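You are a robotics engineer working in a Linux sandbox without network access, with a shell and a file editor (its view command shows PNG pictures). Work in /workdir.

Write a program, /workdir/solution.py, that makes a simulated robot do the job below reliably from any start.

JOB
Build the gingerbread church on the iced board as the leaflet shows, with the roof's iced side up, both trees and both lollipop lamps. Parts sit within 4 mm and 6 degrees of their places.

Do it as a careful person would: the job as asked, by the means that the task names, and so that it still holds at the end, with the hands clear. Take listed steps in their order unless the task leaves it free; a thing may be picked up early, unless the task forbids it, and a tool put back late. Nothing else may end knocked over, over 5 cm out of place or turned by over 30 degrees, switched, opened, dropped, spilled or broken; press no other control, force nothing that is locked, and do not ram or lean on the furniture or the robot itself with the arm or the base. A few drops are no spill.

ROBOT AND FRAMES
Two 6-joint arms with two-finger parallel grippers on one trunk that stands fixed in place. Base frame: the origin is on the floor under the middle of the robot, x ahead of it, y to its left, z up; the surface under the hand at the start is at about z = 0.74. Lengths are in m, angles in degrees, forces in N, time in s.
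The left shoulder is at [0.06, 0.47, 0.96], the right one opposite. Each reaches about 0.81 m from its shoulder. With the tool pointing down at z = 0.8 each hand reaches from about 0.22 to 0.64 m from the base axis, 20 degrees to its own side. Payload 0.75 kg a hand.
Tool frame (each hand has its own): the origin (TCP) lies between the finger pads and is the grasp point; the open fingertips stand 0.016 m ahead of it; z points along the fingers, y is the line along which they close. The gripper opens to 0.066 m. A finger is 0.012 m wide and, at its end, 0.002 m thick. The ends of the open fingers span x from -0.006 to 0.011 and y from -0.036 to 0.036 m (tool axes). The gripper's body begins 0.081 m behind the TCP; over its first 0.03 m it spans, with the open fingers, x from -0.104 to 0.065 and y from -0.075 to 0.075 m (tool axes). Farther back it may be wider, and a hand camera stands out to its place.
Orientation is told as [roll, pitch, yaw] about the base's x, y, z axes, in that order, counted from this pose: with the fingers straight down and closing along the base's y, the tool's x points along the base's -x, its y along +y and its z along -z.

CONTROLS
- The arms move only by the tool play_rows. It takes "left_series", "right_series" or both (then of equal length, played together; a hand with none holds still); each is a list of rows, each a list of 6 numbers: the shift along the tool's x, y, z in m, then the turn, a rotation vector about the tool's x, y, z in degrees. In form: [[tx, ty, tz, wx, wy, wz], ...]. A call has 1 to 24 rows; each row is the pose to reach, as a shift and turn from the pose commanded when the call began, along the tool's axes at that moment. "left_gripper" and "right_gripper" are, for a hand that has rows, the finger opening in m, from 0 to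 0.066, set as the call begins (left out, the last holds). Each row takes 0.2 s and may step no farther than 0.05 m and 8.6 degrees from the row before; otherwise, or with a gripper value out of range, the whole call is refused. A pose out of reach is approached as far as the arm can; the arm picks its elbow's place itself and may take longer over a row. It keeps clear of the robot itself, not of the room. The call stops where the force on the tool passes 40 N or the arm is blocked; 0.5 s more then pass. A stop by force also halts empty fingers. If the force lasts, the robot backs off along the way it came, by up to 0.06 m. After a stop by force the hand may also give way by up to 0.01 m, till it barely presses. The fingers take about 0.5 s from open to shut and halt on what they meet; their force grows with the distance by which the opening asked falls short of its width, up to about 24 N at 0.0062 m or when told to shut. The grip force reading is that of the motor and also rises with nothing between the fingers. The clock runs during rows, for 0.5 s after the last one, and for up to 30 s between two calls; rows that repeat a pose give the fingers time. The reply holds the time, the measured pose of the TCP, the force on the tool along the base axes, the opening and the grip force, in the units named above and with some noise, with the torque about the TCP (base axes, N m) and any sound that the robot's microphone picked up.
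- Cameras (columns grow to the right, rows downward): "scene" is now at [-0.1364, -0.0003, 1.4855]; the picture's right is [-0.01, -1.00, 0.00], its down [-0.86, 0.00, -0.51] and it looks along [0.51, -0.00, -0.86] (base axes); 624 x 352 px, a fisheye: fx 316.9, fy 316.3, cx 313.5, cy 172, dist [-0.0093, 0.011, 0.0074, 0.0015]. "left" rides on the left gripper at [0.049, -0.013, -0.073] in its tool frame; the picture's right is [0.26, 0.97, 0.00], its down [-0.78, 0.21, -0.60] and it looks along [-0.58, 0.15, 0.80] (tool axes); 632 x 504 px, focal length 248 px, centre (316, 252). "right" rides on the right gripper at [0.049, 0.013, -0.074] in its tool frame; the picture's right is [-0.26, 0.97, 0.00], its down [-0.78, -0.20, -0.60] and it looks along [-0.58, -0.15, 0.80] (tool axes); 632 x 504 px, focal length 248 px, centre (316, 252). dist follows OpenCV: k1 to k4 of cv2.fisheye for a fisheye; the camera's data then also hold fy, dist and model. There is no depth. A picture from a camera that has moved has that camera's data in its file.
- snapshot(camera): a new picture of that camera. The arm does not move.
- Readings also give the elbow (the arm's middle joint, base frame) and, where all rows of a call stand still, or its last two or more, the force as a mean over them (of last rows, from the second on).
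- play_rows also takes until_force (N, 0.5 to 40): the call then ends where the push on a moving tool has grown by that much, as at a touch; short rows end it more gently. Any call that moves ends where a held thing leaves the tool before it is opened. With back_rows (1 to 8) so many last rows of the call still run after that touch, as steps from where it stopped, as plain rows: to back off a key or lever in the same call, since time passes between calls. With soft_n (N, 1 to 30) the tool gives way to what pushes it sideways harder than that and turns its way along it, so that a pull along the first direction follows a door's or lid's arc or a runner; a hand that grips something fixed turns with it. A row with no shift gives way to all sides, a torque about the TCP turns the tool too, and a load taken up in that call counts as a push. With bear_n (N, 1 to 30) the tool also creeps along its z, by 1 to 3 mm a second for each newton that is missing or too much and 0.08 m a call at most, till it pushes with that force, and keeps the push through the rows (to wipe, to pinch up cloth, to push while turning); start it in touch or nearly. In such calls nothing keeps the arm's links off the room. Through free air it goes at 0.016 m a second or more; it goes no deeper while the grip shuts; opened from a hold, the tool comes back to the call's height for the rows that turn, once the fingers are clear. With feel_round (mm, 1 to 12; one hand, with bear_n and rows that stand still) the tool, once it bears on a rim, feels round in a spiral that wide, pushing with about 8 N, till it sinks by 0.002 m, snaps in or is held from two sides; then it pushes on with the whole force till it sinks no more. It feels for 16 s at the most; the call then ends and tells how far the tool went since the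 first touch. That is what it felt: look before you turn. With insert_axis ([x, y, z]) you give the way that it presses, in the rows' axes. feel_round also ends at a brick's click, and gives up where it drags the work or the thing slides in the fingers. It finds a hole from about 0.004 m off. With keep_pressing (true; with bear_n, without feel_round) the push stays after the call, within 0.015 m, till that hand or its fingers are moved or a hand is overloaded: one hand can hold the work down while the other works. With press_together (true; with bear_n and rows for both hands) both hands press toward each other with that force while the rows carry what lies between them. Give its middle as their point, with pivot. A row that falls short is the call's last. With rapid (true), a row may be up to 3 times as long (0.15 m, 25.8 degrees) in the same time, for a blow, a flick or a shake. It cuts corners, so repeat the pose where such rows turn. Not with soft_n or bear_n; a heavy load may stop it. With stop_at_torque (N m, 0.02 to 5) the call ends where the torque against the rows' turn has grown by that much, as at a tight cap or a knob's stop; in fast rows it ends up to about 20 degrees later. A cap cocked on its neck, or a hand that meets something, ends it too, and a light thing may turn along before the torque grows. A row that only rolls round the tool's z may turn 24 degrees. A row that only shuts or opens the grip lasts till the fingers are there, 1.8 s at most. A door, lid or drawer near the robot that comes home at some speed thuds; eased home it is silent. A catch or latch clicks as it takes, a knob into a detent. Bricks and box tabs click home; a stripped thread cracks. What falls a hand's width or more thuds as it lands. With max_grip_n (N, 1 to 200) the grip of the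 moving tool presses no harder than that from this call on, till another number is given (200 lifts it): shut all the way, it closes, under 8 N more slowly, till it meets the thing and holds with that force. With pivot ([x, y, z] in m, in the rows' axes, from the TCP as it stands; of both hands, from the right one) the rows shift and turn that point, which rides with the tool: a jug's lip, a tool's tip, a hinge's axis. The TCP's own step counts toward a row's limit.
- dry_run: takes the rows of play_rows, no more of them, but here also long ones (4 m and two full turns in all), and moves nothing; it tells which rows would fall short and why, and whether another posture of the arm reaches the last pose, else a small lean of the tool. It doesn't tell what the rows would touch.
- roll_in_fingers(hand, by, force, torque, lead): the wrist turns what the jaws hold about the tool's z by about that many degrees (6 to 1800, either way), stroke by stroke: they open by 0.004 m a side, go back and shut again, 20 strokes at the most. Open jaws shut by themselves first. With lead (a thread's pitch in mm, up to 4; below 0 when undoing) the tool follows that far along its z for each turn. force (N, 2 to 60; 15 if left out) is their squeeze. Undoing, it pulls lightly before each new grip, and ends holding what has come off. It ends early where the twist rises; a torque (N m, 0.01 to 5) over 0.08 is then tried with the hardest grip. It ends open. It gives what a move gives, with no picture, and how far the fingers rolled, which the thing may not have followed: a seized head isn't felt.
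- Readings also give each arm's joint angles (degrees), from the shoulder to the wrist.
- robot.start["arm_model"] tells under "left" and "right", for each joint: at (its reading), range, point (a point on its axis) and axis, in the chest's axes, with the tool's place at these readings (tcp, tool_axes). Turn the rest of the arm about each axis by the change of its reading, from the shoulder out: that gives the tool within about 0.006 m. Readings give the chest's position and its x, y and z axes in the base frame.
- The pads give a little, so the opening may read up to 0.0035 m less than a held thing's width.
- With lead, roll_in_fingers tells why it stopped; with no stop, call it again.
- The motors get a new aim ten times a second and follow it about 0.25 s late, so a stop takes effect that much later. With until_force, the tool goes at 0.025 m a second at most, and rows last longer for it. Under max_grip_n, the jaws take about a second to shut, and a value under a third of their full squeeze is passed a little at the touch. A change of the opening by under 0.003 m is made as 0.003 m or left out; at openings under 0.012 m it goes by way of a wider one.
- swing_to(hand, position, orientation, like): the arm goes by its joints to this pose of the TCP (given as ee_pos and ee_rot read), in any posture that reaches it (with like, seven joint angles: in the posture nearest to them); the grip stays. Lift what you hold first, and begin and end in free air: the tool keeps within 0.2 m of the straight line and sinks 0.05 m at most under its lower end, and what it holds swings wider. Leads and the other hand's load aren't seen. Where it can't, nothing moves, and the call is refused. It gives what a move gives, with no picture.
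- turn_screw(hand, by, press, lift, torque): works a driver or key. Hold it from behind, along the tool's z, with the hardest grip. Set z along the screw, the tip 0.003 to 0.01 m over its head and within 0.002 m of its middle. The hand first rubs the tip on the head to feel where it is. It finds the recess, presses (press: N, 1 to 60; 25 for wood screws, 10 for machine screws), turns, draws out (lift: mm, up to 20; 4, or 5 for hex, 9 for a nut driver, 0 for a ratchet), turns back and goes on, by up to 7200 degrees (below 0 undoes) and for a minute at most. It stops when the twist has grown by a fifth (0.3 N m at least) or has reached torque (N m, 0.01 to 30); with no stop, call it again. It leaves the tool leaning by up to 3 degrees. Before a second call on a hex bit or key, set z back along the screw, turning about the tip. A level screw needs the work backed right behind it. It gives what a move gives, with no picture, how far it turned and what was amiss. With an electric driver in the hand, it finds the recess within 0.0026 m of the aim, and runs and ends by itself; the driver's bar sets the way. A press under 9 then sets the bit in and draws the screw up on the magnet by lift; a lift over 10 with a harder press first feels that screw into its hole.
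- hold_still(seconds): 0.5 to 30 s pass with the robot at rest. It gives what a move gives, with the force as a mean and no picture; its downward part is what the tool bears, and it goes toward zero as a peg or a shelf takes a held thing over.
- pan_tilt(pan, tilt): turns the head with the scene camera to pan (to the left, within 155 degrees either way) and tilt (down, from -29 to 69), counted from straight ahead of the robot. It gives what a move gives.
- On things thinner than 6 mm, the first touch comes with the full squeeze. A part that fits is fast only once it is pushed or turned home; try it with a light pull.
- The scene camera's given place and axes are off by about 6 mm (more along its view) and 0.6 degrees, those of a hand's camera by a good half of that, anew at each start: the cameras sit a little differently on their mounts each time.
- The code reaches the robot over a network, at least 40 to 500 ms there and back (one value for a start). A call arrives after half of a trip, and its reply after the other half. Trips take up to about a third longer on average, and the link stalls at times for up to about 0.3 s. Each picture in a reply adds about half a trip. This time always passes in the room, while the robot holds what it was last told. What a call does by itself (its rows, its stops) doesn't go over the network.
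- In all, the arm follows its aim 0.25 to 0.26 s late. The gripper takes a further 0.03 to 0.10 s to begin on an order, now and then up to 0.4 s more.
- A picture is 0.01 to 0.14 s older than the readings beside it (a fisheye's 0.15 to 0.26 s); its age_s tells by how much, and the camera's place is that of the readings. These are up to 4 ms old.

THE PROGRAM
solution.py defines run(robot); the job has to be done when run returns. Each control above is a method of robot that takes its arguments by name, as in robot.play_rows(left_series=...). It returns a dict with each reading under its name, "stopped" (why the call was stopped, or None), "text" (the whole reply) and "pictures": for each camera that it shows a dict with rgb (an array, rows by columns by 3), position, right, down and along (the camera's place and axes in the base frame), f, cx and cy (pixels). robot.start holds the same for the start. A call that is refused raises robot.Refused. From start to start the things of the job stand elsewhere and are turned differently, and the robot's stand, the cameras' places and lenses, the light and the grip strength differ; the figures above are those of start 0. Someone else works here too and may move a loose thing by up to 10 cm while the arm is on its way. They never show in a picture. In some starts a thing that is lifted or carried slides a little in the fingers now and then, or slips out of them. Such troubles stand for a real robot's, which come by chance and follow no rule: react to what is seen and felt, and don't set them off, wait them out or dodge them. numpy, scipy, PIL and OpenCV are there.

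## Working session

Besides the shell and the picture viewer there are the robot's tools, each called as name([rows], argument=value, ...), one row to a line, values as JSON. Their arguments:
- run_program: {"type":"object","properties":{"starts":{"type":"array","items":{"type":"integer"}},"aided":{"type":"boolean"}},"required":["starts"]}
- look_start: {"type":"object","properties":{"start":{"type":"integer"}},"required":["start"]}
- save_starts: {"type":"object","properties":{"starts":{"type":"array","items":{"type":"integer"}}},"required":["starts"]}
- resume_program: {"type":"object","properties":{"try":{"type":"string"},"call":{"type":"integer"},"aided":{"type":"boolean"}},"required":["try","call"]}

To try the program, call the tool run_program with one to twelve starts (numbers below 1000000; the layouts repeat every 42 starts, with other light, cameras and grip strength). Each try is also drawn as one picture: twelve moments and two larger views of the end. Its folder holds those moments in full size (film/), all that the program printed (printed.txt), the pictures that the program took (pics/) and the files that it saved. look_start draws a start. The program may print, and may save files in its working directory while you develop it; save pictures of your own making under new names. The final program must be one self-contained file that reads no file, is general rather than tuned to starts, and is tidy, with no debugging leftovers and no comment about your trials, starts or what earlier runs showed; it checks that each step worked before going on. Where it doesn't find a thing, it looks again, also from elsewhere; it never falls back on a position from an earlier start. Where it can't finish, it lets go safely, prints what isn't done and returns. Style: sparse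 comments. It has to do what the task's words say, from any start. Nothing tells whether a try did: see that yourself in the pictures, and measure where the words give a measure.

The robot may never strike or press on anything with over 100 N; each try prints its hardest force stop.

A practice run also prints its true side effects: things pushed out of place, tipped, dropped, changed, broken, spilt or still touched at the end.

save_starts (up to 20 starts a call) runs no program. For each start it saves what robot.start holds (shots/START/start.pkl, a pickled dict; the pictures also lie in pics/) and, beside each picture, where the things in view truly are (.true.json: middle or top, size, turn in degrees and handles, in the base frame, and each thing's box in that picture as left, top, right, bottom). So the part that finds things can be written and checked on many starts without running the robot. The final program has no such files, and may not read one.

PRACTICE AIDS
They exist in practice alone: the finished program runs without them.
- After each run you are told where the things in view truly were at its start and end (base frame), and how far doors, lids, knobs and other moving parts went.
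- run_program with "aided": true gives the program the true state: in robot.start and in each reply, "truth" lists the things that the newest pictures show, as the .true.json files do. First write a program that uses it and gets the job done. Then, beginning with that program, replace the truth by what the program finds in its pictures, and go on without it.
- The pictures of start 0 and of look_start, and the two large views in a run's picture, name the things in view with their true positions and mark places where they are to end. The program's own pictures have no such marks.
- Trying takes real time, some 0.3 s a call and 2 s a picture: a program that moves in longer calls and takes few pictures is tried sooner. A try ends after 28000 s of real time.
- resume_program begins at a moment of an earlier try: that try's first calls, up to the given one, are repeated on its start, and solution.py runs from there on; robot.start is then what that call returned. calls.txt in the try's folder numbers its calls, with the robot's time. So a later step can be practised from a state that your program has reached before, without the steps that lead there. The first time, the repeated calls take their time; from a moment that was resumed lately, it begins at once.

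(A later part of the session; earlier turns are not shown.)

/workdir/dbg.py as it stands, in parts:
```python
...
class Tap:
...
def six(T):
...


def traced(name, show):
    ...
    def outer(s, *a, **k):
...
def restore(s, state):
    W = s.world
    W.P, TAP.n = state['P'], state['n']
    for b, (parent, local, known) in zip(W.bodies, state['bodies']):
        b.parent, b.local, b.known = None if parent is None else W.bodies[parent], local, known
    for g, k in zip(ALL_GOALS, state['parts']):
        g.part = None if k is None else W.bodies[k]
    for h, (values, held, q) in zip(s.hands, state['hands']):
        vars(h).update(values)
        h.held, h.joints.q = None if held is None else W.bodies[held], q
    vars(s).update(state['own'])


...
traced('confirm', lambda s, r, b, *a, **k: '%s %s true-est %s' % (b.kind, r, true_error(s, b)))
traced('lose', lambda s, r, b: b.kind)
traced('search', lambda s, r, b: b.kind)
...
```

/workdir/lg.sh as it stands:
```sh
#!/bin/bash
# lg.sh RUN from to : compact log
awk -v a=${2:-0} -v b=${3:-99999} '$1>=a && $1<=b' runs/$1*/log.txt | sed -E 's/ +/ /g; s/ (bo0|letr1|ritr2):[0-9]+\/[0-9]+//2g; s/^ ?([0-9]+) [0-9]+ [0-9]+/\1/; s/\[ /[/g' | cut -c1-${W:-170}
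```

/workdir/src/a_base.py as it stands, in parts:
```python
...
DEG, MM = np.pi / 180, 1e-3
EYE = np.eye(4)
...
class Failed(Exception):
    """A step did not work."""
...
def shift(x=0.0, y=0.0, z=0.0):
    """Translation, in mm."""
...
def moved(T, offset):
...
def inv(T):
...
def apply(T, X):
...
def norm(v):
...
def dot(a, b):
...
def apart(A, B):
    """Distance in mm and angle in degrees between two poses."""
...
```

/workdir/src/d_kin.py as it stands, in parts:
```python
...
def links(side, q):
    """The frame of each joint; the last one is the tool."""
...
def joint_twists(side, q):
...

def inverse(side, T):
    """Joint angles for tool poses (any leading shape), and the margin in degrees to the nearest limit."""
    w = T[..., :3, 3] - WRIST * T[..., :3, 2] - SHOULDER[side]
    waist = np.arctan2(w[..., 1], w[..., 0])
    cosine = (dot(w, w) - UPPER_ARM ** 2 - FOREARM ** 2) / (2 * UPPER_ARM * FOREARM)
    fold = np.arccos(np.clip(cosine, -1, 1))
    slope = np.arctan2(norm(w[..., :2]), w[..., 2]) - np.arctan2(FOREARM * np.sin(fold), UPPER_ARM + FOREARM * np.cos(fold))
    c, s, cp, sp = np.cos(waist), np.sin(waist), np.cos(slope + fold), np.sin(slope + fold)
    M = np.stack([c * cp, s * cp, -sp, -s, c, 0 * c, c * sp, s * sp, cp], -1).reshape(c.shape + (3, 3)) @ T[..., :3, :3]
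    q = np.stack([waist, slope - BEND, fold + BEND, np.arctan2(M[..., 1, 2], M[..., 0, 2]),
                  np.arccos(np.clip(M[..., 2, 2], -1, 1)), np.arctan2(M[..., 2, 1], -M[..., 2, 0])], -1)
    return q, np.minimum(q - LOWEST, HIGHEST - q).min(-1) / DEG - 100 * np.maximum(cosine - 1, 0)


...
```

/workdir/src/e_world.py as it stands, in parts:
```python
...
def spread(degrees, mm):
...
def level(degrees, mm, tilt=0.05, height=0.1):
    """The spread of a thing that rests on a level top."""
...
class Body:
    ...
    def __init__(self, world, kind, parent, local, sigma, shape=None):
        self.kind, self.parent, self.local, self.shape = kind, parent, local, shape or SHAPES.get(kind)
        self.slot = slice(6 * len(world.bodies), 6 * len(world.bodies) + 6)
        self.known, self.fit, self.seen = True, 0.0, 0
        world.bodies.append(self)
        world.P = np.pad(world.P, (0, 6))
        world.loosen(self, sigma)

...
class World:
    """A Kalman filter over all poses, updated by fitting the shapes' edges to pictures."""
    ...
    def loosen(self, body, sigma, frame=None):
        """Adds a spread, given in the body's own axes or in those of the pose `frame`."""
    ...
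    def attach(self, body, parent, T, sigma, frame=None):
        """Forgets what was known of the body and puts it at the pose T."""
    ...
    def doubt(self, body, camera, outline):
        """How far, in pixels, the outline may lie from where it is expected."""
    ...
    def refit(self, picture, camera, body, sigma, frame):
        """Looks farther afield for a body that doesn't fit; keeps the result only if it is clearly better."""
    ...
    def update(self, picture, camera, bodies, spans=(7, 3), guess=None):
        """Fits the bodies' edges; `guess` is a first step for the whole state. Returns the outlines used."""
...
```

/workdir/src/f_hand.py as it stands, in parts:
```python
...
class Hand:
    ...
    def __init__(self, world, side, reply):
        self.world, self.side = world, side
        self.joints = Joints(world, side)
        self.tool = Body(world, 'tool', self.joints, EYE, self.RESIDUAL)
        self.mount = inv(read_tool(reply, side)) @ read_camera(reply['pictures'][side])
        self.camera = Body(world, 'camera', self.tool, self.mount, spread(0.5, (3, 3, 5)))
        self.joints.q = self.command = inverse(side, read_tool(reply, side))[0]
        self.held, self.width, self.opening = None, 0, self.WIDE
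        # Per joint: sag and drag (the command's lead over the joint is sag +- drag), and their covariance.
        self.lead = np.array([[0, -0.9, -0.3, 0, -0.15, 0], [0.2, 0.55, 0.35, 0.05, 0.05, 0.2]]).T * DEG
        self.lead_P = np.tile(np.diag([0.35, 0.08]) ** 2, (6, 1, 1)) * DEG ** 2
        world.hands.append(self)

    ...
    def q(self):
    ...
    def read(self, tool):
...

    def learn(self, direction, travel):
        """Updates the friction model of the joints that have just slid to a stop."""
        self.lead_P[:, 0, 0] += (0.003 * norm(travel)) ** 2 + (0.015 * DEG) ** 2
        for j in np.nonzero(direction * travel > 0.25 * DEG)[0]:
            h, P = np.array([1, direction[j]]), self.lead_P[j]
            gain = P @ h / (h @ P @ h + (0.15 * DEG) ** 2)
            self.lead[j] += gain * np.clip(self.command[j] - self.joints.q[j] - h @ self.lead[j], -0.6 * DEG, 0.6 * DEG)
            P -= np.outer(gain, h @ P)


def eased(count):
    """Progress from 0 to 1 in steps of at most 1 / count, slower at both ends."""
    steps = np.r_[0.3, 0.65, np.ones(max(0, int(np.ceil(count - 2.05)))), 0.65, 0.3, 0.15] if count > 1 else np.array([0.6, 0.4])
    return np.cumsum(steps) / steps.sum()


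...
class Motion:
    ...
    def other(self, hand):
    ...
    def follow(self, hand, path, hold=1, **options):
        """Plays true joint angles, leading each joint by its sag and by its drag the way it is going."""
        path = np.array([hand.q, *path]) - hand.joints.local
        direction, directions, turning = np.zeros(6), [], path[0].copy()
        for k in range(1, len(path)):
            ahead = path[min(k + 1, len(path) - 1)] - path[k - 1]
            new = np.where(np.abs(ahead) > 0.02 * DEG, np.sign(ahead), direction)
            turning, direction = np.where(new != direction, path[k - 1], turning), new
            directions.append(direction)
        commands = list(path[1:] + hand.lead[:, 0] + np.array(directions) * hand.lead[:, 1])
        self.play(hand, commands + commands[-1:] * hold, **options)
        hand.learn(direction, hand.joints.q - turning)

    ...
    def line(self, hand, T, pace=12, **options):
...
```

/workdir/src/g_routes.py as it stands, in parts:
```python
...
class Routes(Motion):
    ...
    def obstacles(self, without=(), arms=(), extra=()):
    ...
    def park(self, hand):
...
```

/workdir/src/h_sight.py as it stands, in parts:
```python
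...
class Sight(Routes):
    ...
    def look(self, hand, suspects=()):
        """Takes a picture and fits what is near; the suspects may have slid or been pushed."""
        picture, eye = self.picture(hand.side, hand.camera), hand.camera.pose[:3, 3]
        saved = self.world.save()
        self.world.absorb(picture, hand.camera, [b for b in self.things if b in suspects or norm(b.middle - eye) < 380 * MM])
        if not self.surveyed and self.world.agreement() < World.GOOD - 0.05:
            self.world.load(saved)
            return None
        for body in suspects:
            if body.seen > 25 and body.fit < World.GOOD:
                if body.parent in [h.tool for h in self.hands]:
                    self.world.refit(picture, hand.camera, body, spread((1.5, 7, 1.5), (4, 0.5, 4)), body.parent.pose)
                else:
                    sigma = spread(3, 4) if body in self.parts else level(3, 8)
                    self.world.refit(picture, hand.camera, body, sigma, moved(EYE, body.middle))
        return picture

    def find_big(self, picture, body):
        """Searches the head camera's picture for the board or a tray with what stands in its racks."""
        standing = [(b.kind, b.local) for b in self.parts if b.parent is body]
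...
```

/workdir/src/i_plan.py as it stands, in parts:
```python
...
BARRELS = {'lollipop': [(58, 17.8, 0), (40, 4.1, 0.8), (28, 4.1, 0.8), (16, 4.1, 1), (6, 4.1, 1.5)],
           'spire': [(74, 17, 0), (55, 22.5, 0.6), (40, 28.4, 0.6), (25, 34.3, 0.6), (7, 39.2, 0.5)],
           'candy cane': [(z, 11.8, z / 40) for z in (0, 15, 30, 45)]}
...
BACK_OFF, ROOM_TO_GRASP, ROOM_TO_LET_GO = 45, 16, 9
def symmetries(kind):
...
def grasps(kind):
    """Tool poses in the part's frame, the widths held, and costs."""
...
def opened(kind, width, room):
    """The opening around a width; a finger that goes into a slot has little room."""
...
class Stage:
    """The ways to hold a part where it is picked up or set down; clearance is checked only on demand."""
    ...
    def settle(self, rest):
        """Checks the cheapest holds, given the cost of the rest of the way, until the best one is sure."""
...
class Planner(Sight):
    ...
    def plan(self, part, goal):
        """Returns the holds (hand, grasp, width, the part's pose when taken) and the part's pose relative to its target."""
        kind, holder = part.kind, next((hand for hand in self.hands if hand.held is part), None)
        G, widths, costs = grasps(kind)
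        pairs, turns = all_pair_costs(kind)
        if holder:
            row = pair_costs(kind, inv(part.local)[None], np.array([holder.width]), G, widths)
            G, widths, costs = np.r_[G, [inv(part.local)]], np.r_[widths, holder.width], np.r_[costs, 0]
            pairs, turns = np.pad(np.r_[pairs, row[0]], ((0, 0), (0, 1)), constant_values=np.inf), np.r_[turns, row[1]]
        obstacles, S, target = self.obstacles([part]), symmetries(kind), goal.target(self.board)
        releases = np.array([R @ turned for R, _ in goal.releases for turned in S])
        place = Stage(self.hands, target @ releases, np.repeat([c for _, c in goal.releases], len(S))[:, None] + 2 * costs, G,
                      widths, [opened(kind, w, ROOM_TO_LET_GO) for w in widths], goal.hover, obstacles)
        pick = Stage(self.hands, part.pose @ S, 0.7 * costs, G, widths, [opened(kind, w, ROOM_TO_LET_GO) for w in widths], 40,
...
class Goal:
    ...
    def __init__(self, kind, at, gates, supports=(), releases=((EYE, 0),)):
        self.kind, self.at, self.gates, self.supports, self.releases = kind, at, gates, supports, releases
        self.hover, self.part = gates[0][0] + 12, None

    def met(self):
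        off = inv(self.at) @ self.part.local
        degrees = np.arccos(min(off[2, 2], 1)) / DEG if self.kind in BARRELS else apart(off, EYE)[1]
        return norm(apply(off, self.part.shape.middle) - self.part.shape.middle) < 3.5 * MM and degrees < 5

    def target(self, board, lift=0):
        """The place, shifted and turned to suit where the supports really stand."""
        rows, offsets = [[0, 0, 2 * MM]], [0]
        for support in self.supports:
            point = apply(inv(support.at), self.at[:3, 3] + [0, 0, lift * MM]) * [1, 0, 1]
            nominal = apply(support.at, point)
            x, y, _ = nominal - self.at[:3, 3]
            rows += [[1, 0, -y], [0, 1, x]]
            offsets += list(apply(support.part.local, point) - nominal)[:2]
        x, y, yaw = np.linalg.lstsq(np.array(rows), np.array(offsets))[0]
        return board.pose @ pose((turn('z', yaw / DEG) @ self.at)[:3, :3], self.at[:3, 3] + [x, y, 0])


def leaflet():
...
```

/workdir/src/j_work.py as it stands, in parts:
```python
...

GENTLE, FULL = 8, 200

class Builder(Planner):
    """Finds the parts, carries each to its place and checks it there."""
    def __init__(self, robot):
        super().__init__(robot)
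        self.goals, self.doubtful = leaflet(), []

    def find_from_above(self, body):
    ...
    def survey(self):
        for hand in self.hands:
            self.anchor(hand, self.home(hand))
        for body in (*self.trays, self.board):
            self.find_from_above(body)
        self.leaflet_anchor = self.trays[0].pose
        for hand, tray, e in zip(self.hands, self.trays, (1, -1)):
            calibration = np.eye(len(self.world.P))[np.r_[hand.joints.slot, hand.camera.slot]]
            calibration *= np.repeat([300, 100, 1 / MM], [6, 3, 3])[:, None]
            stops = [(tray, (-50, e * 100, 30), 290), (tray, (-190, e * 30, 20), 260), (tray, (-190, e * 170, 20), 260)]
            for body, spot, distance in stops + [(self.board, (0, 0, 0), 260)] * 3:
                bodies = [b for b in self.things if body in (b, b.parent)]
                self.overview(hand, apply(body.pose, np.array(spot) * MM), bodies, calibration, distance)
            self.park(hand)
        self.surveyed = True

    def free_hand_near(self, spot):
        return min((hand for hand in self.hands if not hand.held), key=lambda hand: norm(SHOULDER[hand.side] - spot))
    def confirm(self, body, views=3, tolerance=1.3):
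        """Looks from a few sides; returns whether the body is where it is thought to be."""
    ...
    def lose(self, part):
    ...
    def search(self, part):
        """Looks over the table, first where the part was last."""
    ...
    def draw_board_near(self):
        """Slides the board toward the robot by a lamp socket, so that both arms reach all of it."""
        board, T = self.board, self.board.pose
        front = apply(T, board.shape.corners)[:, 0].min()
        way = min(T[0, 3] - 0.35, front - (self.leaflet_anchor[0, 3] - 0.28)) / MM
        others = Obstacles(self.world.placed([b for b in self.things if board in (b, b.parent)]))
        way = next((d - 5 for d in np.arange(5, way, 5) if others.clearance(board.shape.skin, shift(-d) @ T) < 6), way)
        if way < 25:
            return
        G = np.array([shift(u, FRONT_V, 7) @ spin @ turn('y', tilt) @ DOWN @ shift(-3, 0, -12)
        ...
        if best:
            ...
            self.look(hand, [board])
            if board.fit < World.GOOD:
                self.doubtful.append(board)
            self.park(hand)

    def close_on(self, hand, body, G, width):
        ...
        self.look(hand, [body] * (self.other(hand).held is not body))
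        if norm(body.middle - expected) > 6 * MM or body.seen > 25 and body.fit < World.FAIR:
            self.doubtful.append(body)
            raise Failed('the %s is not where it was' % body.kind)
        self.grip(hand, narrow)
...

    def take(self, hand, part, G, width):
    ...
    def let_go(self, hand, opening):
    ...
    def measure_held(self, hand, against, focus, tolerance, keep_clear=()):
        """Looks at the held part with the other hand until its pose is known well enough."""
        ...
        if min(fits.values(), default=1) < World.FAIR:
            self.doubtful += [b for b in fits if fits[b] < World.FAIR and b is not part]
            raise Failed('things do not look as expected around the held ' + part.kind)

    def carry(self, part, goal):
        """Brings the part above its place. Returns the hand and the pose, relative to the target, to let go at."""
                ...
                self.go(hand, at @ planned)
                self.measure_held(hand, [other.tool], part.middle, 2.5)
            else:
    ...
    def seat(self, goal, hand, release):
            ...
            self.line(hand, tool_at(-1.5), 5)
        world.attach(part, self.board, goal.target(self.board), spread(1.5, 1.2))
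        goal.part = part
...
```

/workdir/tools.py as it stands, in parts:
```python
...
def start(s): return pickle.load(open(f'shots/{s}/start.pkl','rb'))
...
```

View /workdir/runs/025_start0/film.png

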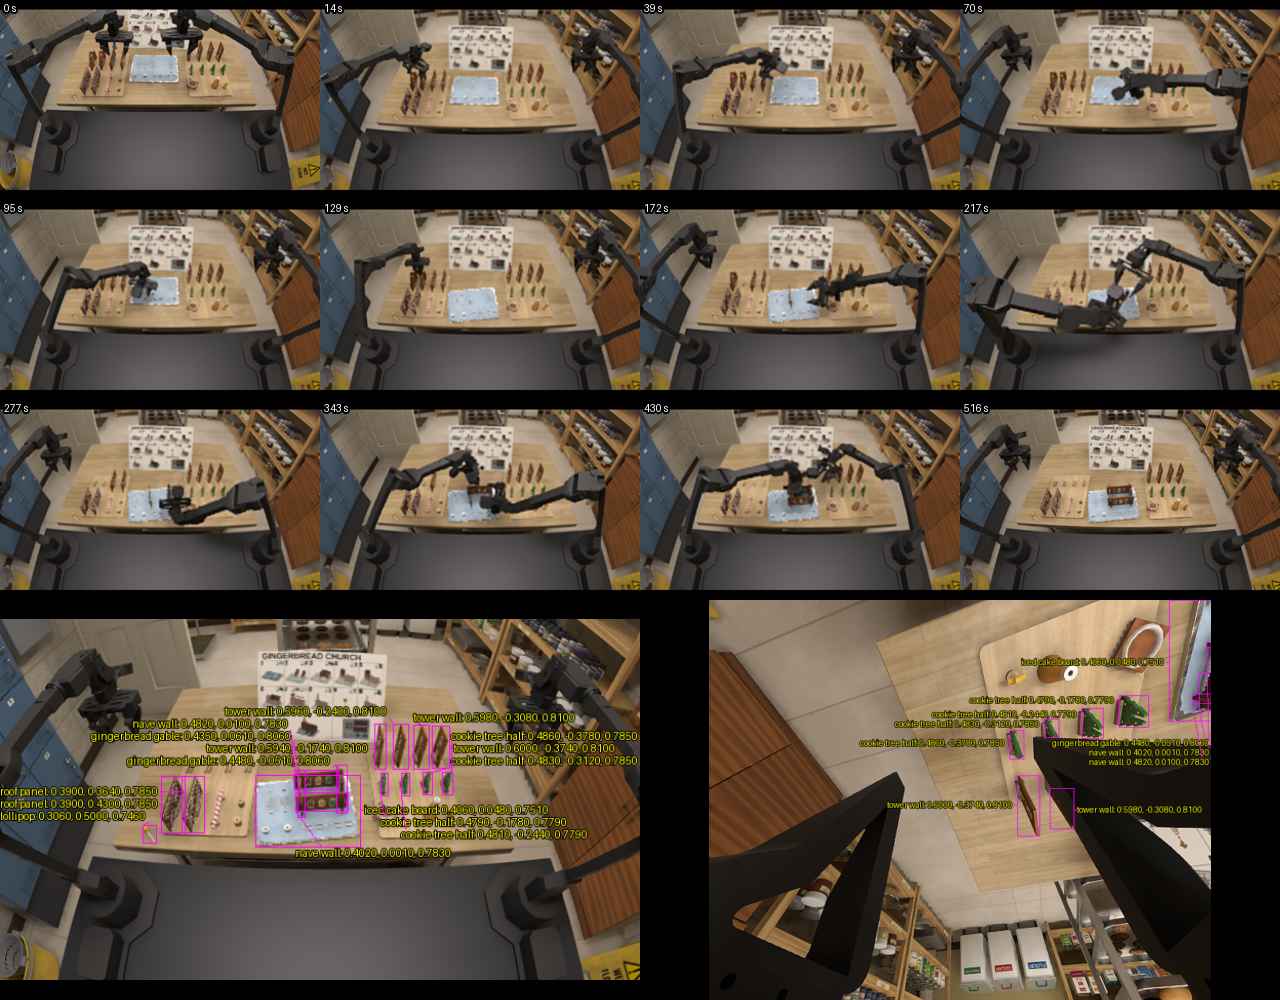

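```bash
cd /workdir && python3 - <<'E'
s=open('src/d_kin.py').read()
s=s.replace('''def inverse(side, T):''','''def weight_torques(side, q):
    """What the weights of upper arm, forearm and hand put on each joint, in kg m."""
    frames, twists = links(side, q), joint_twists(side, q)
    masses = (1, 0.8, (0.03, 0, 0.2)), (2, 0.8, (0, 0, 0.17)), (5, 1, (-0.015, 0, -0.11))
    return sum(mass * (np.arange(6) <= k) * (np.cross(twists[:3].T, apply(frames[k], np.array(at)))[:, 2] + twists[5])
               for k, mass, at in masses)


def inverse(side, T):''')
open('src/d_kin.py','w').write(s)
s=open('src/f_hand.py').read()
a=s.index("        # Per joint: sag and drag");b=s.index("        world.hands.append")
s=s[:a]+'''        # Per joint, how far the command leads it: a constant, dry friction, sag by weight, friction by weight.
        self.lead = np.array([[0] * 6, [0.33, 0.03, 0.22, 0.1, 0.12, 0.28], [0, 1.35, 1.15, 5.5, 3.3, 2], [0, 0.78, 0.2, 1.5, 0.5, 0]]).T * DEG
        self.lead_P = np.array([np.diag((0.15 * row + [0.05 * DEG, 0.05 * DEG, 0, 0]) ** 2) for row in self.lead])
'''+s[b:]
a=s.index("    def learn(");b=s.index("def eased(")
s=s[:a]+'''    def lead_terms(self, q, direction):
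        load = weight_torques(self.side, q)
        return np.c_[np.ones(6), direction, load, direction * np.abs(load)]

    def learn(self, direction, travel):
        """Updates the friction model of the joints that have just slid to a stop."""
        self.lead_P[:, 0, 0] += (0.01 * DEG) ** 2
        for j in np.nonzero(direction * travel > 0.3 * DEG)[0]:
            h, P = self.lead_terms(self.joints.q, direction)[j], self.lead_P[j]
            gain = P @ h / (h @ P @ h + (0.2 * DEG) ** 2)
            self.lead[j] += gain * np.clip(self.command[j] - self.joints.q[j] - h @ self.lead[j], -0.4 * DEG, 0.4 * DEG)
            P -= np.outer(gain, h @ P)


'''+s[b:]
s=s.replace("""        direction, directions, turning = np.zeros(6), [], path[0].copy()""","""        direction, commands, turning = np.zeros(6), [], path[0].copy()""")
s=s.replace("""            directions.append(direction)
        commands = list(path[1:] + hand.lead[:, 0] + np.array(directions) * hand.lead[:, 1])
""","""            commands.append(path[k] + dot(hand.lead_terms(path[k], direction), hand.lead))
""")
open('src/f_hand.py','w').write(s)

s=open('src/e_world.py').read()
s=s.replace("self.known, self.fit, self.seen = True, 0.0, 0","self.known, self.fit, self.seen, self.strikes = True, 0.0, 0, 0")
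open('src/e_world.py','w').write(s)

s=open('src/h_sight.py').read()
s=s.replace("""                    self.world.refit(picture, hand.camera, body, sigma, moved(EYE, body.middle))
""","""                    self.world.refit(picture, hand.camera, body, sigma, moved(EYE, body.middle))
        for body in self.things:
            if body.seen > 40:
                body.strikes = 0 if body.fit > World.GOOD else body.strikes + (body.fit < World.FAIR)
""")
open('src/h_sight.py','w').write(s)

s=open('src/i_plan.py').read()
s=s.replace("""        G, widths, costs = grasps(kind)
        pairs, turns""","""        G, widths, costs = grasps(kind)
        costs = costs + min(goal.setbacks, 1.5) * np.random.default_rng(goal.setbacks).random(len(costs))
        pairs, turns""")
a=s.index("    def met(self):");b=s.index("    def target(self")
s=s[:a]+'''    def miss(self):
        """How far the part is from its place, as a share of what is allowed."""
        off, middle = inv(self.at) @ self.part.local, self.part.shape.middle
        degrees = np.arccos(min(off[2, 2], 1)) / DEG if self.kind in BARRELS else apart(off, EYE)[1]
        return max(norm(apply(off, middle) - middle) / (4 * MM), degrees / 6)

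'''+s[b:]
s=s.replace("self.hover, self.part = gates[0][0] + 12, None","self.hover, self.part, self.setbacks, self.nudges = gates[0][0] + 12, None, 0, 0")
open('src/i_plan.py','w').write(s)

s=open('src/j_work.py').read()
s=s.replace("self.goals, self.doubtful = leaflet(), []","self.goals, self.confirmed = leaflet(), None")
s=s.replace("""        self.park(hand)
        return len(fits) > 0 and np.mean(fits[-2:]) > World.GOOD - 0.05
""","""        self.park(hand)
        body.strikes, self.confirmed = 0, body
        return len(fits) > 0 and np.mean(fits[-2:]) > World.GOOD - 0.05
""")
s=s.replace("""            if board.fit < World.GOOD:
                self.doubtful.append(board)
""","""            board.strikes = DOUBTFUL if board.fit < World.GOOD else 0
""")
s=s.replace("""        if norm(body.middle - expected) > 6 * MM or body.seen > 25 and body.fit < World.FAIR:
            self.doubtful.append(body)
""","""        unlike, self.confirmed = body.seen > 25 and body.fit < World.FAIR and body is not self.confirmed, None
        if unlike or norm(body.middle - expected) > 6 * MM:
            body.strikes = DOUBTFUL
""")
s=s.replace("""            self.doubtful.append(body)
            raise Failed('the fingers missed""","""            body.strikes = DOUBTFUL
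            raise Failed('the fingers missed""")
s=s.replace("""            self.doubtful += [b for b in fits if fits[b] < World.FAIR and b is not part]
""","")
s=s.replace("self.measure_held(hand, [other.tool], part.middle, 2.5)","self.measure_held(hand, [other.camera], part.middle, 1.5)")
s=s.replace("GENTLE, FULL = 8, 200","GENTLE, FULL, DOUBTFUL = 8, 200, 2")
a=s.index("        world.attach(part, self.board, goal.target(self.board), spread(1.5, 1.2))")
s=s[:a]+'''        self.leave(goal, hand)

    def leave(self, goal, hand):
        """Lets go of the part in its place and looks at what it and its supports do."""
        part, world, supports = hand.held, self.world, [g.part for g in goal.supports]
        world.attach(part, self.board, goal.target(self.board), spread(1.5, 1.2))
        goal.part = part
        self.let_go(hand, opened(part.kind, hand.width, ROOM_TO_LET_GO))
        world.loosen(self.board, level(0.1, 0.3))
        for support in supports:
            world.loosen(support, spread((1.5, 0.4, 0.4), 0.4))
        fits = []
        for looker in (self.other(hand), hand):
            self.look(looker, [part, *supports])
            fits += [part.fit] if part.seen > 25 else []
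        if min(fits, default=0) < World.GOOD - 0.05 or goal.miss() > 0.7:
            part.strikes = DOUBTFUL

    def straighten(self, goal):
        """Takes hold of a part that stands a little off, and sets it right."""
        part, (G, widths, costs) = goal.part, grasps(goal.kind)
        goal.nudges += 1
        openings = [opened(goal.kind, w, ROOM_TO_LET_GO) for w in widths]
        stage = Stage(self.hands, part.pose @ symmetries(goal.kind), costs, G, widths, openings, 3, self.obstacles([part]))
        if best := stage.settle(0):
            hand = self.hands[best[0]]
            self.take(hand, part, inv(part.pose) @ stage.chosen[best] @ G[best[1]], widths[best[1]])
            self.line(hand, shift(z=-1.5) @ self.board.pose @ goal.at @ inv(part.local), 3)
            self.leave(goal, hand)

    def tidy_up(self):
        """Parks the arms and has another look at all that is in doubt."""
        for hand in self.hands:
            if hand.held and hand.opening < max(hand.width - 7, 0.5):
                self.lose(hand.held)
                hand.held = None
        for hand in sorted(self.hands, key=lambda hand: bool(hand.held)):
            self.park(hand)
        for body in self.things:
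            if body.known and body.strikes >= DOUBTFUL and body not in [hand.held for hand in self.hands] and not self.confirm(body):
                if body in self.parts:
                    self.lose(body)
                else:
                    self.find_from_above(body)
                    self.confirm(body)
        for goal in self.goals:
            if goal.part and (goal.part.parent is not self.board or goal.miss() > 3):
                goal.part = None

    def install(self, goal):
        spare = [p for p in self.parts if p.kind == goal.kind and p not in [g.part for g in self.goals]]
        held = [hand.held for hand in self.hands]
        spare.sort(key=lambda p: (p not in held, not p.known, norm(p.middle - self.board.middle)))
        part = spare[0 if spare[0] in held else goal.setbacks // 2 % len(spare)]
        if not part.known:
            self.search(part)
        elif not part.parent and not self.confirm(part):
            self.lose(part)
            raise Failed('the %s is not where it was' % part.kind)
        self.seat(goal, *self.carry(part, goal))

    def build(self):
        self.survey()
        self.draw_board_near()
        goal = self.goals[0]
        while goal.setbacks < 6:
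            try:
                self.tidy_up()
                busy = any(hand.held for hand in self.hands)
                askew = [g for g in self.goals if g.part and g.miss() > 0.7 and g.nudges < 2 and not busy]
                empty = [g for g in self.goals if not g.part]
                if not askew + empty:
                    return
                goal = (askew + empty)[0]
                (self.straighten if askew else self.install)(goal)
            except Failed as problem:
                goal.setbacks += 1
                print('Trying again:', problem)
        raise Failed('the %s could not be put in its place' % goal.kind)


def run(robot):
    Builder(robot).build()
'''
open('src/j_work.py','w').write(s)

s=open('dbg.py').read()
s=s.replace("        vars(h).update(values)\n","        vars(h).update({k: v for k, v in values.items() if np.shape(v) == np.shape(getattr(h, k))})\n")
s=s.replace("traced('lose'","traced('straighten', lambda s, r, g: '%s %s' % (g.kind, six(inv(g.at) @ g.part.local)))\ntraced('lose'")
open('dbg.py','w').write(s)
E
grep -n doubtful src/*.py; python3 fake.py 2 && python3 mk.py state=runs/025_start0/state0122.pkl
```

```text
2 bx 0.505->0.388 by 0.03 L LR L L R RL RL R L L R L(7) R R R R L L R R calls 441 rows 4830 53s
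```

resume_program(try="025_start0", call=122, aided=true)

```text
start 0: the program ran to its end; ended at 1259 s after 458 calls; force stops 0; side effects: church tower b is still touched; picture: runs/026_start0/film.png
truly, at the start (base frame, m): iced cake board middle [0.511, 0.036, 0.751], turned -91.0 degrees; gingerbread gable middle [0.56, 0.43, 0.804], turned 0.0 degrees; nave wall middle [0.56, 0.296, 0.781], turned 0.0 degrees; roof panel middle [0.39, 0.43, 0.785], turned 0.0 degrees; tower wall middle [0.594, -0.174, 0.81], turned 2.0 degrees; tower wall middle [0.598, -0.308, 0.81], turned 2.0 degrees; cookie tree half middle [0.479, -0.178, 0.779], turned 2.0 degrees; cookie tree half middle [0.483, -0.312, 0.785], turned 2.0 degrees; lollipop middle [0.306, 0.5, 0.746], turned 135.0 degrees; gingerbread gable middle [0.56, 0.364, 0.804], turned 0.0 degrees; nave wall middle [0.56, 0.23, 0.781], turned 0.0 degrees; roof panel middle [0.39, 0.364, 0.785], turned 0.0 degrees; tower wall middle [0.596, -0.24, 0.81], turned 2.0 degrees; tower wall middle [0.6, -0.374, 0.81], turned 2.0 degrees; cookie tree half middle [0.481, -0.244, 0.779], turned 2.0 degrees; cookie tree half middle [0.486, -0.378, 0.785], turned 2.0 degrees
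truly, at the end (base frame, m): iced cake board middle [0.406, 0.048, 0.751], turned -83.0 degrees; gingerbread gable middle [0.447, -0.048, 0.806], turned -172.0 degrees; nave wall middle [0.401, 0.001, 0.783], turned -84.0 degrees; roof panel middle [0.39, 0.43, 0.785], turned 0.0 degrees; tower wall middle [0.43, 0.105, 0.812], turned 9.0 degrees; tower wall middle [0.446, 0.129, 0.812], turned 97.0 degrees; cookie tree half middle [0.479, -0.178, 0.779], turned 2.0 degrees; cookie tree half middle [0.483, -0.312, 0.785], turned 2.0 degrees; lollipop middle [0.306, 0.5, 0.746], turned 135.0 degrees; gingerbread gable middle [0.435, 0.061, 0.806], turned -173.0 degrees; nave wall middle [0.481, 0.011, 0.783], turned -84.0 degrees; roof panel middle [0.39, 0.364, 0.785], turned 0.0 degrees; tower wall middle [0.424, 0.145, 0.812], turned -173.0 degrees; tower wall middle [0.404, 0.119, 0.952], turned -82.0 degrees; cookie tree half middle [0.481, -0.244, 0.779], turned 2.0 degrees; cookie tree half middle [0.486, -0.378, 0.785], turned 2.0 degrees
Trying again: the left arm was out of reach
Trying again: the left arm was out of reach
Trying again: the upper tower wall does not go in
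Trying again: the upper tower wall does not go in
Trying again: the upper tower wall does not go in
Trying again: the upper tower wall does not go in
Traceback (most recent call last):
  File "solution.py", line 1999, in run
    builder.build()
    ~~~~~~~~~~~~~^^
  File "solution.py", line 1822, in build
    raise Failed('the %s could not be put in its place' % goal.kind)
<run_path>.Failed: the upper tower wall could not be put in its place

calls 580 real 593 s cpu 128
```

```bash
cd /workdir && W=175 ./lg.sh 026 122 420 | grep -v " line \| grip \|uncertainty\|checkpoint\| look " 
```

```text
122 ===== 2 nave wall
122 plan l [2. -0. 53.] dir [0.26 0. -0.97] release [0.0 0.0 0.0 mm 0.0 -0.0 -0.0 deg] 
129 take nave wall [0.5 0.0 -0.3 mm -0.0 0.1 0.0 deg] (5.5s)
130 plan l [2. -0. 54.] dir [0.26 0. -0.97] release [0.0 0.0 0.0 mm -0.0 0.0 -0.0 deg] 
136 measure_held nave wall in hand [2.0 -0.1 53.1 mm 178.1 -0.6 24.2 deg] true-est [-4.84 -5.26 0.28] (4.7s)
146 placed 2 nave wall [0.8 0.5 0.0 mm -0.1 -0.0 -0.8 deg] true-est [-5.22 -4.26 0.21]
148 ===== 3 nave wall
148 plan l [8. -0. 55.] dir [0.26 0. -0.97] release [0.0 0.0 0.0 mm -0.0 -0.0 0.0 deg] 
154 take nave wall [-2.7 -0.0 -0.4 mm 0.0 -0.7 0.0 deg] 
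155 plan l [10. -0. 56.] dir [0.27 0. -0.96] release [0.0 0.0 0.0 mm -0.0 -0.0 0.0 deg] 
160 measure_held nave wall in hand [10.0 -0.0 57.0 mm 0.2 164.0 -0.3 deg] true-est [-4.65 -4.23 0.53] (6.6s)
170 placed 3 nave wall [0.8 0.1 -0.3 mm 0.6 -0.2 -0.5 deg] true-est [-5.21 -4.06 0.57]
175 confirm nave wall True true-est [-5.25 -4.05 0.54] 
175 ===== 4 lower tower wall
175 plan r [-16. -0. 121.] dir [0.87 0. -0.5 ] release [0.0 0.0 0.0 mm 0.0 0.0 0.0 deg] 
181 take lower tower wall [-0.5 -0.0 0.5 mm 0.0 -0.0 -0.0 deg] (5.1s)
182 plan r [-15. -0. 121.] dir [0.87 0. -0.5 ] release [0.0 0.0 0.0 mm 0.0 0.0 -0.0 deg] 
186 measure_held lower tower wall in hand [-15.9 0.0 122.0 mm -1.1 119.9 1.1 deg] true-est [-4.73 -3.22 1.26] (5.4s)
193 placed 4 lower tower wall [0.5 -1.1 -0.8 mm -0.2 0.2 0.7 deg] true-est [-3.91 -4.15 0.21]
196 ===== 5 lower tower wall
196 plan r [-24. 0. 85.] dir [0.87 -0. -0.5 ] > l [4. 0. 116.] dir [-0.5 -0. -0.87] release [0.0 0.0 0.0 mm -0.0 -0.0 -180.0 deg] 
203 take lower tower wall [0.3 0.0 0.8 mm 0.0 -0.2 -0.0 deg] (6.6s)
204 plan r [-23. 0. 84.] dir [0.86 -0. -0.5 ] > l [4. 0. 116.] dir [-0.5 0. -0.87] release [0.0 0.0 0.0 mm -0.0 -0.0 -180.0 deg] 
208 measure_held lower tower wall in hand [-23.2 0.2 84.4 mm -155.2 -0.7 -89.5 deg] true-est [-4.6 -2.75 -0.18] 
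215 take lower tower wall [0.1 -0.0 0.7 mm -0.0 -0.0 -0.0 deg] (7.4s)
219 plan l [4. 0. 115.] dir [-0.5 -0. -0.87] release [0.0 0.0 0.0 mm 0.0 0.0 180.0 deg] 
225 measure_held lower tower wall in hand [3.2 0.1 114.1 mm -172.8 1.6 47.1 deg] true-est [-2.95 -4.92 0.21] (7.2s)
232 placed 5 lower tower wall [1.5 -0.1 -0.7 mm 0.7 -0.4 -0.1 deg] true-est [-4.04 -3.66 0.15]
235 ===== 6 upper tower wall
235 plan r [-29. -0. 106.] dir [0.87 0. -0.5 ] > l [-2. -0. 121.] dir [-0.26 0. -0.97] release [0.0 0.0 0.0 mm -0.0 -0.0 180.0 deg] 
242 take upper tower wall [-1.3 -0.0 1.5 mm 0.0 0.0 0.0 deg] (5.5s)
243 plan r [-27. -0. 106.] dir [0.87 0. -0.5 ] > l [-2. -0. 121.] dir [-0.26 0. -0.97] release [0.0 0.0 0.0 mm -0.0 -0.0 180.0 deg] 
246 measure_held upper tower wall in hand [-28.1 -0.0 105.7 mm -0.1 120.0 0.4 deg] true-est [-5.08 -2.28 -0.6 ] 
253 take upper tower wall [-0.5 -0.0 2.1 mm 0.0 -0.0 -0.0 deg] (7.3s)
258 plan l [-2. -0. 119.] dir [-0.26 0. -0.97] release [0.0 0.0 0.0 mm -0.0 -0.0 180.0 deg] 
262 measure_held upper tower wall in hand [-1.8 0.3 118.5 mm -0.8 -164.6 -0.3 deg] true-est [-4.91 -3.74 -0.04] (4.6s)
272 placed 6 upper tower wall [-0.7 1.1 -1.0 mm -0.4 0.1 -2.4 deg] true-est [-4.61 -3.96 0.53]
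275 ===== 7 upper tower wall
275 plan r [-24. 0. 85.] dir [0.87 -0. -0.5 ] > l [-2. 0. 121.] dir [-0.26 0. -0.97] release [0.0 0.0 0.0 mm 0.0 -0.0 -180.0 deg] 
282 take upper tower wall [0.1 -0.0 0.7 mm -0.0 -0.0 -0.0 deg] (6.0s)
283 plan r [-24. 0. 84.] dir [0.87 -0. -0.5 ] > l [-2. 0. 121.] dir [-0.26 -0. -0.97] release [0.0 0.0 0.0 mm -0.0 0.0 180.0 deg] 
289 measure_held upper tower wall in hand [-23.0 -0.0 84.3 mm -155.9 -0.8 -89.6 deg] true-est [-5.31 -1.68 -0.26] (8.1s)
292 !! play_rows None None clock: 722.9 | left_ee_pos: [0.0893, 0.0262, 1.0401] | left_ee_rot: [10.3, 60.3, 178.4] | left_ft_force: [1.7, 3.2, 1.1] | left_torque: [-0.02, 0.13
292 FAILED in close_on the left arm was out of reach
292 FAILED in take the left arm was out of reach
292 FAILED in carry the left arm was out of reach
293 !! play_rows None None clock: 724.0 | left_ee_pos: [0.089, 0.0258, 1.0413] | left_ee_rot: [9.9, 60.4, 177.9] | left_ft_force: [0.3, 2.2, -3.0] | left_torque: [-0.08, 0.08,
296 ===== 7 upper tower wall
296 plan r [-23. -0. 84.] dir [0.86 0.01 -0.5 ] > l [-8. 0. 122.] dir [-0.26 -0. -0.97] release [0.0 0.0 0.0 mm -0.0 -0.0 -180.0 deg] 
299 measure_held upper tower wall in hand [-23.1 0.2 84.4 mm -155.7 -0.4 -90.0 deg] true-est [-4.95 -3.43 -0.23] 
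306 take upper tower wall [-5.2 -0.0 -9.9 mm -0.0 -1.0 -0.0 deg] (8.4s)
310 plan l [-10. 0. 133.] dir [-0.28 -0. -0.96] > r [22. 0. 58.] dir [-0.87 -0. 0.5 ] > l [3. 0. 121.] dir [-0. -0. -1.] release [0.0 0.0 0.0 mm -0.0 0.0 0.0 deg] 
314 measure_held upper tower wall in hand [-10.4 0.2 134.0 mm -177.3 1.8 22.4 deg] true-est [-5.25 -3.23 2.05] 
321 take upper tower wall [-1.2 0.0 -0.8 mm -0.0 -0.0 -0.0 deg] (7.2s)
326 plan r [22. 0. 57.] dir [-0.87 -0. 0.5 ] > l [3. 0. 121.] dir [-0. -0. -1.] release [0.0 0.0 0.0 mm -0.0 -0.0 0.0 deg] 
329 measure_held upper tower wall in hand [21.1 0.3 54.8 mm -0.3 -59.4 -0.7 deg] true-est [-3.82 -2.85 0.6 ] 
336 take upper tower wall [-4.0 0.0 -10.4 mm -0.0 -0.7 -0.0 deg] (7.4s)
340 plan l [7. 0. 132.] dir [0.01 -0. -1. ] release [0.0 0.0 0.0 mm -0.0 -0.0 0.0 deg] 
345 measure_held upper tower wall in hand [5.5 0.3 131.5 mm 1.0 178.4 -1.4 deg] true-est [-4.41 -3.8 0.28] (7.7s)
399 ===== 7 upper tower wall
399 plan l [6. 1. 132.] dir [0.03 -0.02 -1. ] release [0.0 0.0 0.0 mm -0.0 -0.0 0.0 deg] 
404 measure_held upper tower wall in hand [7.2 0.6 131.3 mm -1.0 178.7 -1.3 deg] true-est [-5.16 -4.52 0.58] (5.9s)
```

```bash
cd /workdir && W=185 ./lg.sh 026 258 272 | grep -v uncert; W=185 ./lg.sh 026 299 365 | grep -v "uncert\|plan\|measure"; grep -h -A0 "^ *29[12]" runs/026*/calls.txt | cut -c1-300
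```

```text
258 plan l [-2. -0. 119.] dir [-0.26 0. -0.97] release [0.0 0.0 0.0 mm -0.0 -0.0 180.0 deg] 
260 look l bo0:59/314 nawa3:76/109 nawa4:54/158 ga5:78/140 ga6:76/23 lotowa10:84/49 uptowa12:74/41 
262 look r bo0:73/141 lotowa10:73/346 lotowa11:65/299 uptowa12:75/369 
262 measure_held upper tower wall in hand [-1.8 0.3 118.5 mm -0.8 -164.6 -0.3 deg] true-est [-4.91 -3.74 -0.04] (4.6s)
263 line l off [-0.4 0.0 1.1 mm 0.2 -0.2 -0.1 deg] f [6.4 -4. 0.2] part [0.4 -0.2 129.1 mm 0.2 0.2 1.7 deg] 
264 line l off [0.2 -0.2 -1.7 mm 0.1 0.2 0.2 deg] f [1.4 -1.5 2.4] part [0.7 -0.4 114.3 mm -0.2 0.2 1.8 deg] 
265 line l off [-0.5 1.7 -2.1 mm 0.2 0.0 0.1 deg] f [0. -0.8 1. ] part [-1.7 -0.4 62.9 mm -0.0 0.2 1.0 deg] 
266 line l off [-0.4 1.2 0.1 mm 0.2 0.2 0.3 deg] f [0.1 -0.3 2. ] part [-1.4 -0.6 53.1 mm -0.1 0.3 1.0 deg] 
267 line l off [0.1 0.0 1.4 mm 0.2 -0.0 -0.1 deg] f [-2.5 0.6 4.3] part [-0.5 0.2 -0.1 mm 0.0 0.2 -0.1 deg] 
269 grip l 15 -> 14.9 
270 line l off [0.8 -0.3 2.4 mm -0.3 -0.3 0.2 deg] f [2.4 -2. -3.1] 
271 look r bo0:67/119 lotowa10:64/256 lotowa11:61/234 uptowa12:71/165 
272 look l bo0:59/272 nawa3:78/54 nawa4:60/107 ga5:77/206 ropa7:64/79 caca9:59/48 lotowa10:74/113 lotowa11:61/22 uptowa12:57/73 
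272 placed 6 upper tower wall [-0.7 1.1 -1.0 mm -0.4 0.1 -2.4 deg] true-est [-4.61 -3.96 0.53]
299 look l bo0:66/293 nawa3:75/17 nawa4:40/139 ga5:73/108 ga6:77/31 lotowa10:64/219 uptowa12:8/22 uptowa13:70/390 
302 look l bo0:52/143 nawa4:69/135 ga5:65/49 ga6:67/153 lotowa10:72/49 uptowa12:82/52 uptowa13:74/122 
303 grip l 22 -> 21.6 
304 line l off [0.4 -2.5 12.0 mm -1.5 0.3 -0.1 deg] f [-1. 3.1 1.3] 
305 line l off [-0.9 -2.8 10.9 mm -1.6 0.4 -0.2 deg] f [-1.5 2.8 0.9] 
306 grip l 0 -> 2.5 
306 take upper tower wall [-5.2 -0.0 -9.9 mm -0.0 -1.0 -0.0 deg] (8.4s)
308 grip r 22 -> 22.3 
309 line r off [-1.0 0.2 0.2 mm -0.1 -0.0 0.1 deg] f [5.6 5.4 -2.5] 
314 look r bo0:59/248 nawa3:82/52 nawa4:74/37 ga5:82/90 ga6:63/40 lotowa10:66/209 lotowa11:56/219 uptowa12:66/127 uptowa13:59/319 ca19:76/133 
317 look r bo0:52/168 nawa3:82/168 nawa4:75/121 ga5:75/156 ga6:56/76 lotowa10:64/161 lotowa11:68/150 uptowa12:79/89 uptowa13:53/264 
318 grip r 22 -> 22.0 
319 line r off [0.9 -0.6 1.2 mm -0.0 0.2 -0.4 deg] f [-3.6 -3.9 0.3] 
320 line r off [1.4 -0.2 0.2 mm 0.1 -0.0 -0.2 deg] f [-1.9 -3.1 1.6] 
321 grip r 0 -> 2.5 
321 take upper tower wall [-1.2 0.0 -0.8 mm -0.0 -0.0 -0.0 deg] (7.2s)
323 grip l 22 -> 22.1 
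324 line l off [-0.2 -3.6 11.3 mm -1.3 0.2 -0.1 deg] f [0.9 -0.9 -3.1] 
329 look l bo0:50/133 nawa3:85/115 nawa4:83/113 ga5:72/46 ga6:73/120 uptowa13:68/278 
332 look l uptowa13:46/101 
333 grip l 22 -> 21.4 
334 line l off [-0.6 -2.8 12.4 mm -1.7 0.3 -0.4 deg] f [-0.1 -0.3 3.1] 
335 line l off [-0.1 -2.0 12.8 mm -1.3 0.2 -0.3 deg] f [-1.2 0. 2.2] 
336 grip l 0 -> 2.3 
336 take upper tower wall [-4.0 0.0 -10.4 mm -0.0 -0.7 -0.0 deg] (7.4s)
338 grip r 22 -> 21.6 
339 line r off [-0.4 -0.6 -0.4 mm -0.1 0.2 -0.0 deg] f [0.4 1.8 2.2] 
342 look l bo0:61/213 nawa3:76/41 nawa4:69/44 ga5:80/92 lotowa10:73/48 lotowa11:44/59 uptowa12:69/88 uptowa13:55/88 
345 look r bo0:52/201 nawa3:77/109 nawa4:81/178 ga5:69/115 caca9:54/73 lotowa10:47/175 lotowa11:60/168 uptowa12:74/57 uptowa13:71/315 
346 line l off [-0.1 -3.3 8.1 mm -1.5 0.2 -0.2 deg] f [7.5 -8.1 2. ] part [7.7 -1.8 136.0 mm -0.4 -1.4 2.0 deg] 
347 line l off [-0.4 -3.8 8.1 mm -1.2 0.4 -0.2 deg] f [-2.5 1.9 2. ] part [7.3 -2.6 124.1 mm -0.6 -1.1 1.9 deg] 
348 line l off [-0.6 -3.5 10.1 mm -1.4 0.3 -0.2 deg] f [1.8 0.3 -3.1] part [7.6 -2.6 138.0 mm -0.5 -1.3 2.1 deg] 
349 look r bo0:53/197 nawa3:79/109 nawa4:81/175 ga5:70/122 caca9:59/75 lotowa10:45/161 lotowa11:60/159 uptowa12:73/45 uptowa13:72/319 
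350 look l bo0:67/221 nawa3:75/37 nawa4:67/50 ga5:75/108 lotowa10:59/54 lotowa11:45/68 uptowa12:71/96 uptowa13:50/87 
351 line l off [-0.7 -3.2 5.4 mm -1.3 0.4 -0.4 deg] f [-1. 1.8 1.3] part [7.1 -2.8 133.4 mm -0.6 -1.2 1.5 deg] 
352 line l off [-0.4 -3.9 13.4 mm -1.8 -0.1 -0.2 deg] f [3.3 -1.9 0.5] part [8.9 -1.6 129.3 mm -0.2 -1.8 1.5 deg] 
353 line l off [-0.4 -4.4 6.4 mm -1.2 0.7 -0.4 deg] f [-6.1 6.6 -2.8] part [8.1 -3.3 134.4 mm -0.9 -1.1 1.5 deg] 
354 look r bo0:54/196 nawa3:79/110 nawa4:81/173 ga5:70/113 caca9:58/81 lotowa10:45/160 lotowa11:60/152 uptowa12:73/43 uptowa13:72/329 
355 look l bo0:65/212 nawa3:79/41 nawa4:67/45 ga5:75/107 lotowa10:61/54 lotowa11:42/72 uptowa12:67/91 uptowa13:49/86 
356 line l off [-0.4 -4.3 7.0 mm -1.4 0.2 -0.2 deg] f [7.5 -7.2 1.3] part [8.4 -2.3 134.9 mm -0.5 -1.4 2.0 deg] 
357 line l off [-0.9 -3.9 9.1 mm -1.7 -0.1 -0.6 deg] f [6.7 -5. 3.3] part [8.5 -2.0 125.0 mm -0.2 -1.7 1.4 deg] 
358 line l off [-0.5 -4.5 5.7 mm -1.2 0.6 -0.5 deg] f [-6.5 6.1 -2.5] part [8.1 -3.1 133.6 mm -0.8 -1.2 1.7 deg] 
359 look r bo0:52/203 nawa3:77/108 nawa4:81/174 ga5:67/118 caca9:53/76 lotowa10:43/160 lotowa11:59/155 uptowa12:72/38 uptowa13:72/322 
360 look l bo0:62/215 nawa3:80/38 nawa4:63/46 ga5:73/111 lotowa10:65/51 lotowa11:46/71 uptowa12:67/93 uptowa13:49/92 
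361 line l off [-0.6 -5.3 7.0 mm -1.6 0.5 -0.3 deg] f [6.9 -6.8 1.9] part [9.6 -3.1 134.9 mm -0.7 -1.5 1.8 deg] 
362 line l off [-0.4 -5.6 7.8 mm -1.7 0.4 -0.3 deg] f [7.7 -6.5 1.7] part [10.0 -2.7 123.7 mm -0.6 -1.6 1.6 deg] 
363 line l off [-0.1 -4.9 9.1 mm -1.7 0.1 -0.1 deg] f [1.6 -0.5 -2.4] part [9.5 -1.9 137.0 mm -0.4 -1.7 1.9 deg] 
364 look r bo0:51/194 nawa3:76/110 nawa4:81/171 ga5:67/117 caca9:54/78 lotowa10:46/166 lotowa11:61/162 uptowa12:70/41 uptowa13:73/320 
365 look l bo0:64/226 nawa3:76/39 nawa4:65/51 ga5:78/103 lotowa10:63/49 lotowa11:45/73 uptowa12:67/91 uptowa13:47/88 
291 721.2 s play_rows
292 722.9 s play_rows
```

```bash
cd /workdir && cat > solution.py <<'E'
def run(robot):
    print(robot.start['text'])
E
grep -n "" runs/026*/calls.txt | sed -n '286,296p'
```

```text
286:286 702.9 s play_rows
287:287 703.0 s snapshot
288:288 708.9 s play_rows
289:289 709.0 s snapshot
290:290 715.8 s play_rows
291:291 721.2 s play_rows
292:292 722.9 s play_rows
293:293 724.0 s play_rows
294:294 729.7 s play_rows
295:295 732.9 s play_rows
296:296 737.7 s play_rows
```

resume_program(try="026_start0", call=292)

```text
start 0: the program ran to its end; ended at 723 s after 0 calls; force stops 0; side effects: church tower b is still touched; picture: runs/027_start0/film.png
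truly, at the start (base frame, m): iced cake board middle [0.511, 0.036, 0.751], turned -91.0 degrees; gingerbread gable middle [0.56, 0.43, 0.804], turned 0.0 degrees; nave wall middle [0.56, 0.296, 0.781], turned 0.0 degrees; roof panel middle [0.39, 0.43, 0.785], turned 0.0 degrees; tower wall middle [0.594, -0.174, 0.81], turned 2.0 degrees; tower wall middle [0.598, -0.308, 0.81], turned 2.0 degrees; cookie tree half middle [0.479, -0.178, 0.779], turned 2.0 degrees; cookie tree half middle [0.483, -0.312, 0.785], turned 2.0 degrees; lollipop middle [0.306, 0.5, 0.746], turned 135.0 degrees; gingerbread gable middle [0.56, 0.364, 0.804], turned 0.0 degrees; nave wall middle [0.56, 0.23, 0.781], turned 0.0 degrees; roof panel middle [0.39, 0.364, 0.785], turned 0.0 degrees; tower wall middle [0.596, -0.24, 0.81], turned 2.0 degrees; tower wall middle [0.6, -0.374, 0.81], turned 2.0 degrees; cookie tree half middle [0.481, -0.244, 0.779], turned 2.0 degrees; cookie tree half middle [0.486, -0.378, 0.785], turned 2.0 degrees
truly, at the end (base frame, m): iced cake board middle [0.406, 0.048, 0.751], turned -83.0 degrees; gingerbread gable middle [0.447, -0.048, 0.806], turned -172.0 degrees; nave wall middle [0.401, 0.001, 0.783], turned -84.0 degrees; roof panel middle [0.39, 0.43, 0.785], turned 0.0 degrees; tower wall middle [0.429, 0.105, 0.812], turned 8.0 degrees; tower wall middle [0.447, 0.129, 0.812], turned 95.0 degrees; cookie tree half middle [0.479, -0.178, 0.779], turned 2.0 degrees; cookie tree half middle [0.483, -0.312, 0.785], turned 2.0 degrees; lollipop middle [0.306, 0.5, 0.746], turned 135.0 degrees; gingerbread gable middle [0.435, 0.061, 0.806], turned -173.0 degrees; nave wall middle [0.481, 0.011, 0.783], turned -84.0 degrees; roof panel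 middle [0.39, 0.364, 0.785], turned 0.0 degrees; tower wall middle [0.425, 0.145, 0.812], turned -174.0 degrees; tower wall middle [0.255, -0.081, 0.941], turned 167.0 degrees; cookie tree half middle [0.481, -0.244, 0.779], turned 2.0 degrees; cookie tree half middle [0.486, -0.378, 0.785], turned 2.0 degrees
clock: 722.9
left_ee_pos: [0.0895, 0.0261, 1.0402]
left_ee_rot: [10.3, 60.3, 178.4]
left_ft_force: [1.7, 3.6, -0.1]
left_torque: [-0.02, 0.13, -0.02]
left_opening: 0.0659
left_gripper_force: 0.0
left_joint angles: [109.2, 16.4, 0.0, 91.7, -60.6, 86.1, -65.6]
left_elbow: [0.0129, 0.336, 1.231]
left hand out of reach, approached as far as the arm can: row 5 (row 5: the arm would meet the robot's body; short by 0.009 m and 3.0 degrees)
right_ee_pos: [0.2548, -0.0861, 0.9741]
right_ee_rot: [-6.6, 6.9, -26.1]
right_ft_force: [-0.6, -1.9, -0.5]
right_torque: [0.02, -0.01, 0.02]
right_opening: 0.0041
right_gripper_force: 24.0
right_joint angles: [60.1, 20.0, 0.0, 79.6, 6.5, 87.5, 85.1]
right_elbow: [0.1392, -0.332, 1.2209]
left joints allow a turn about the tool's z of: [100.0, -240.0]
chest position: [-0.0, 0.0001, 0.96]
chest axes: [[1.0, 0.0, 0.0], [0.0, 1.0, 0.0], [0.0, 0.0, 1.0]]
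head pan, tilt: [-0.1, 52.1]
```

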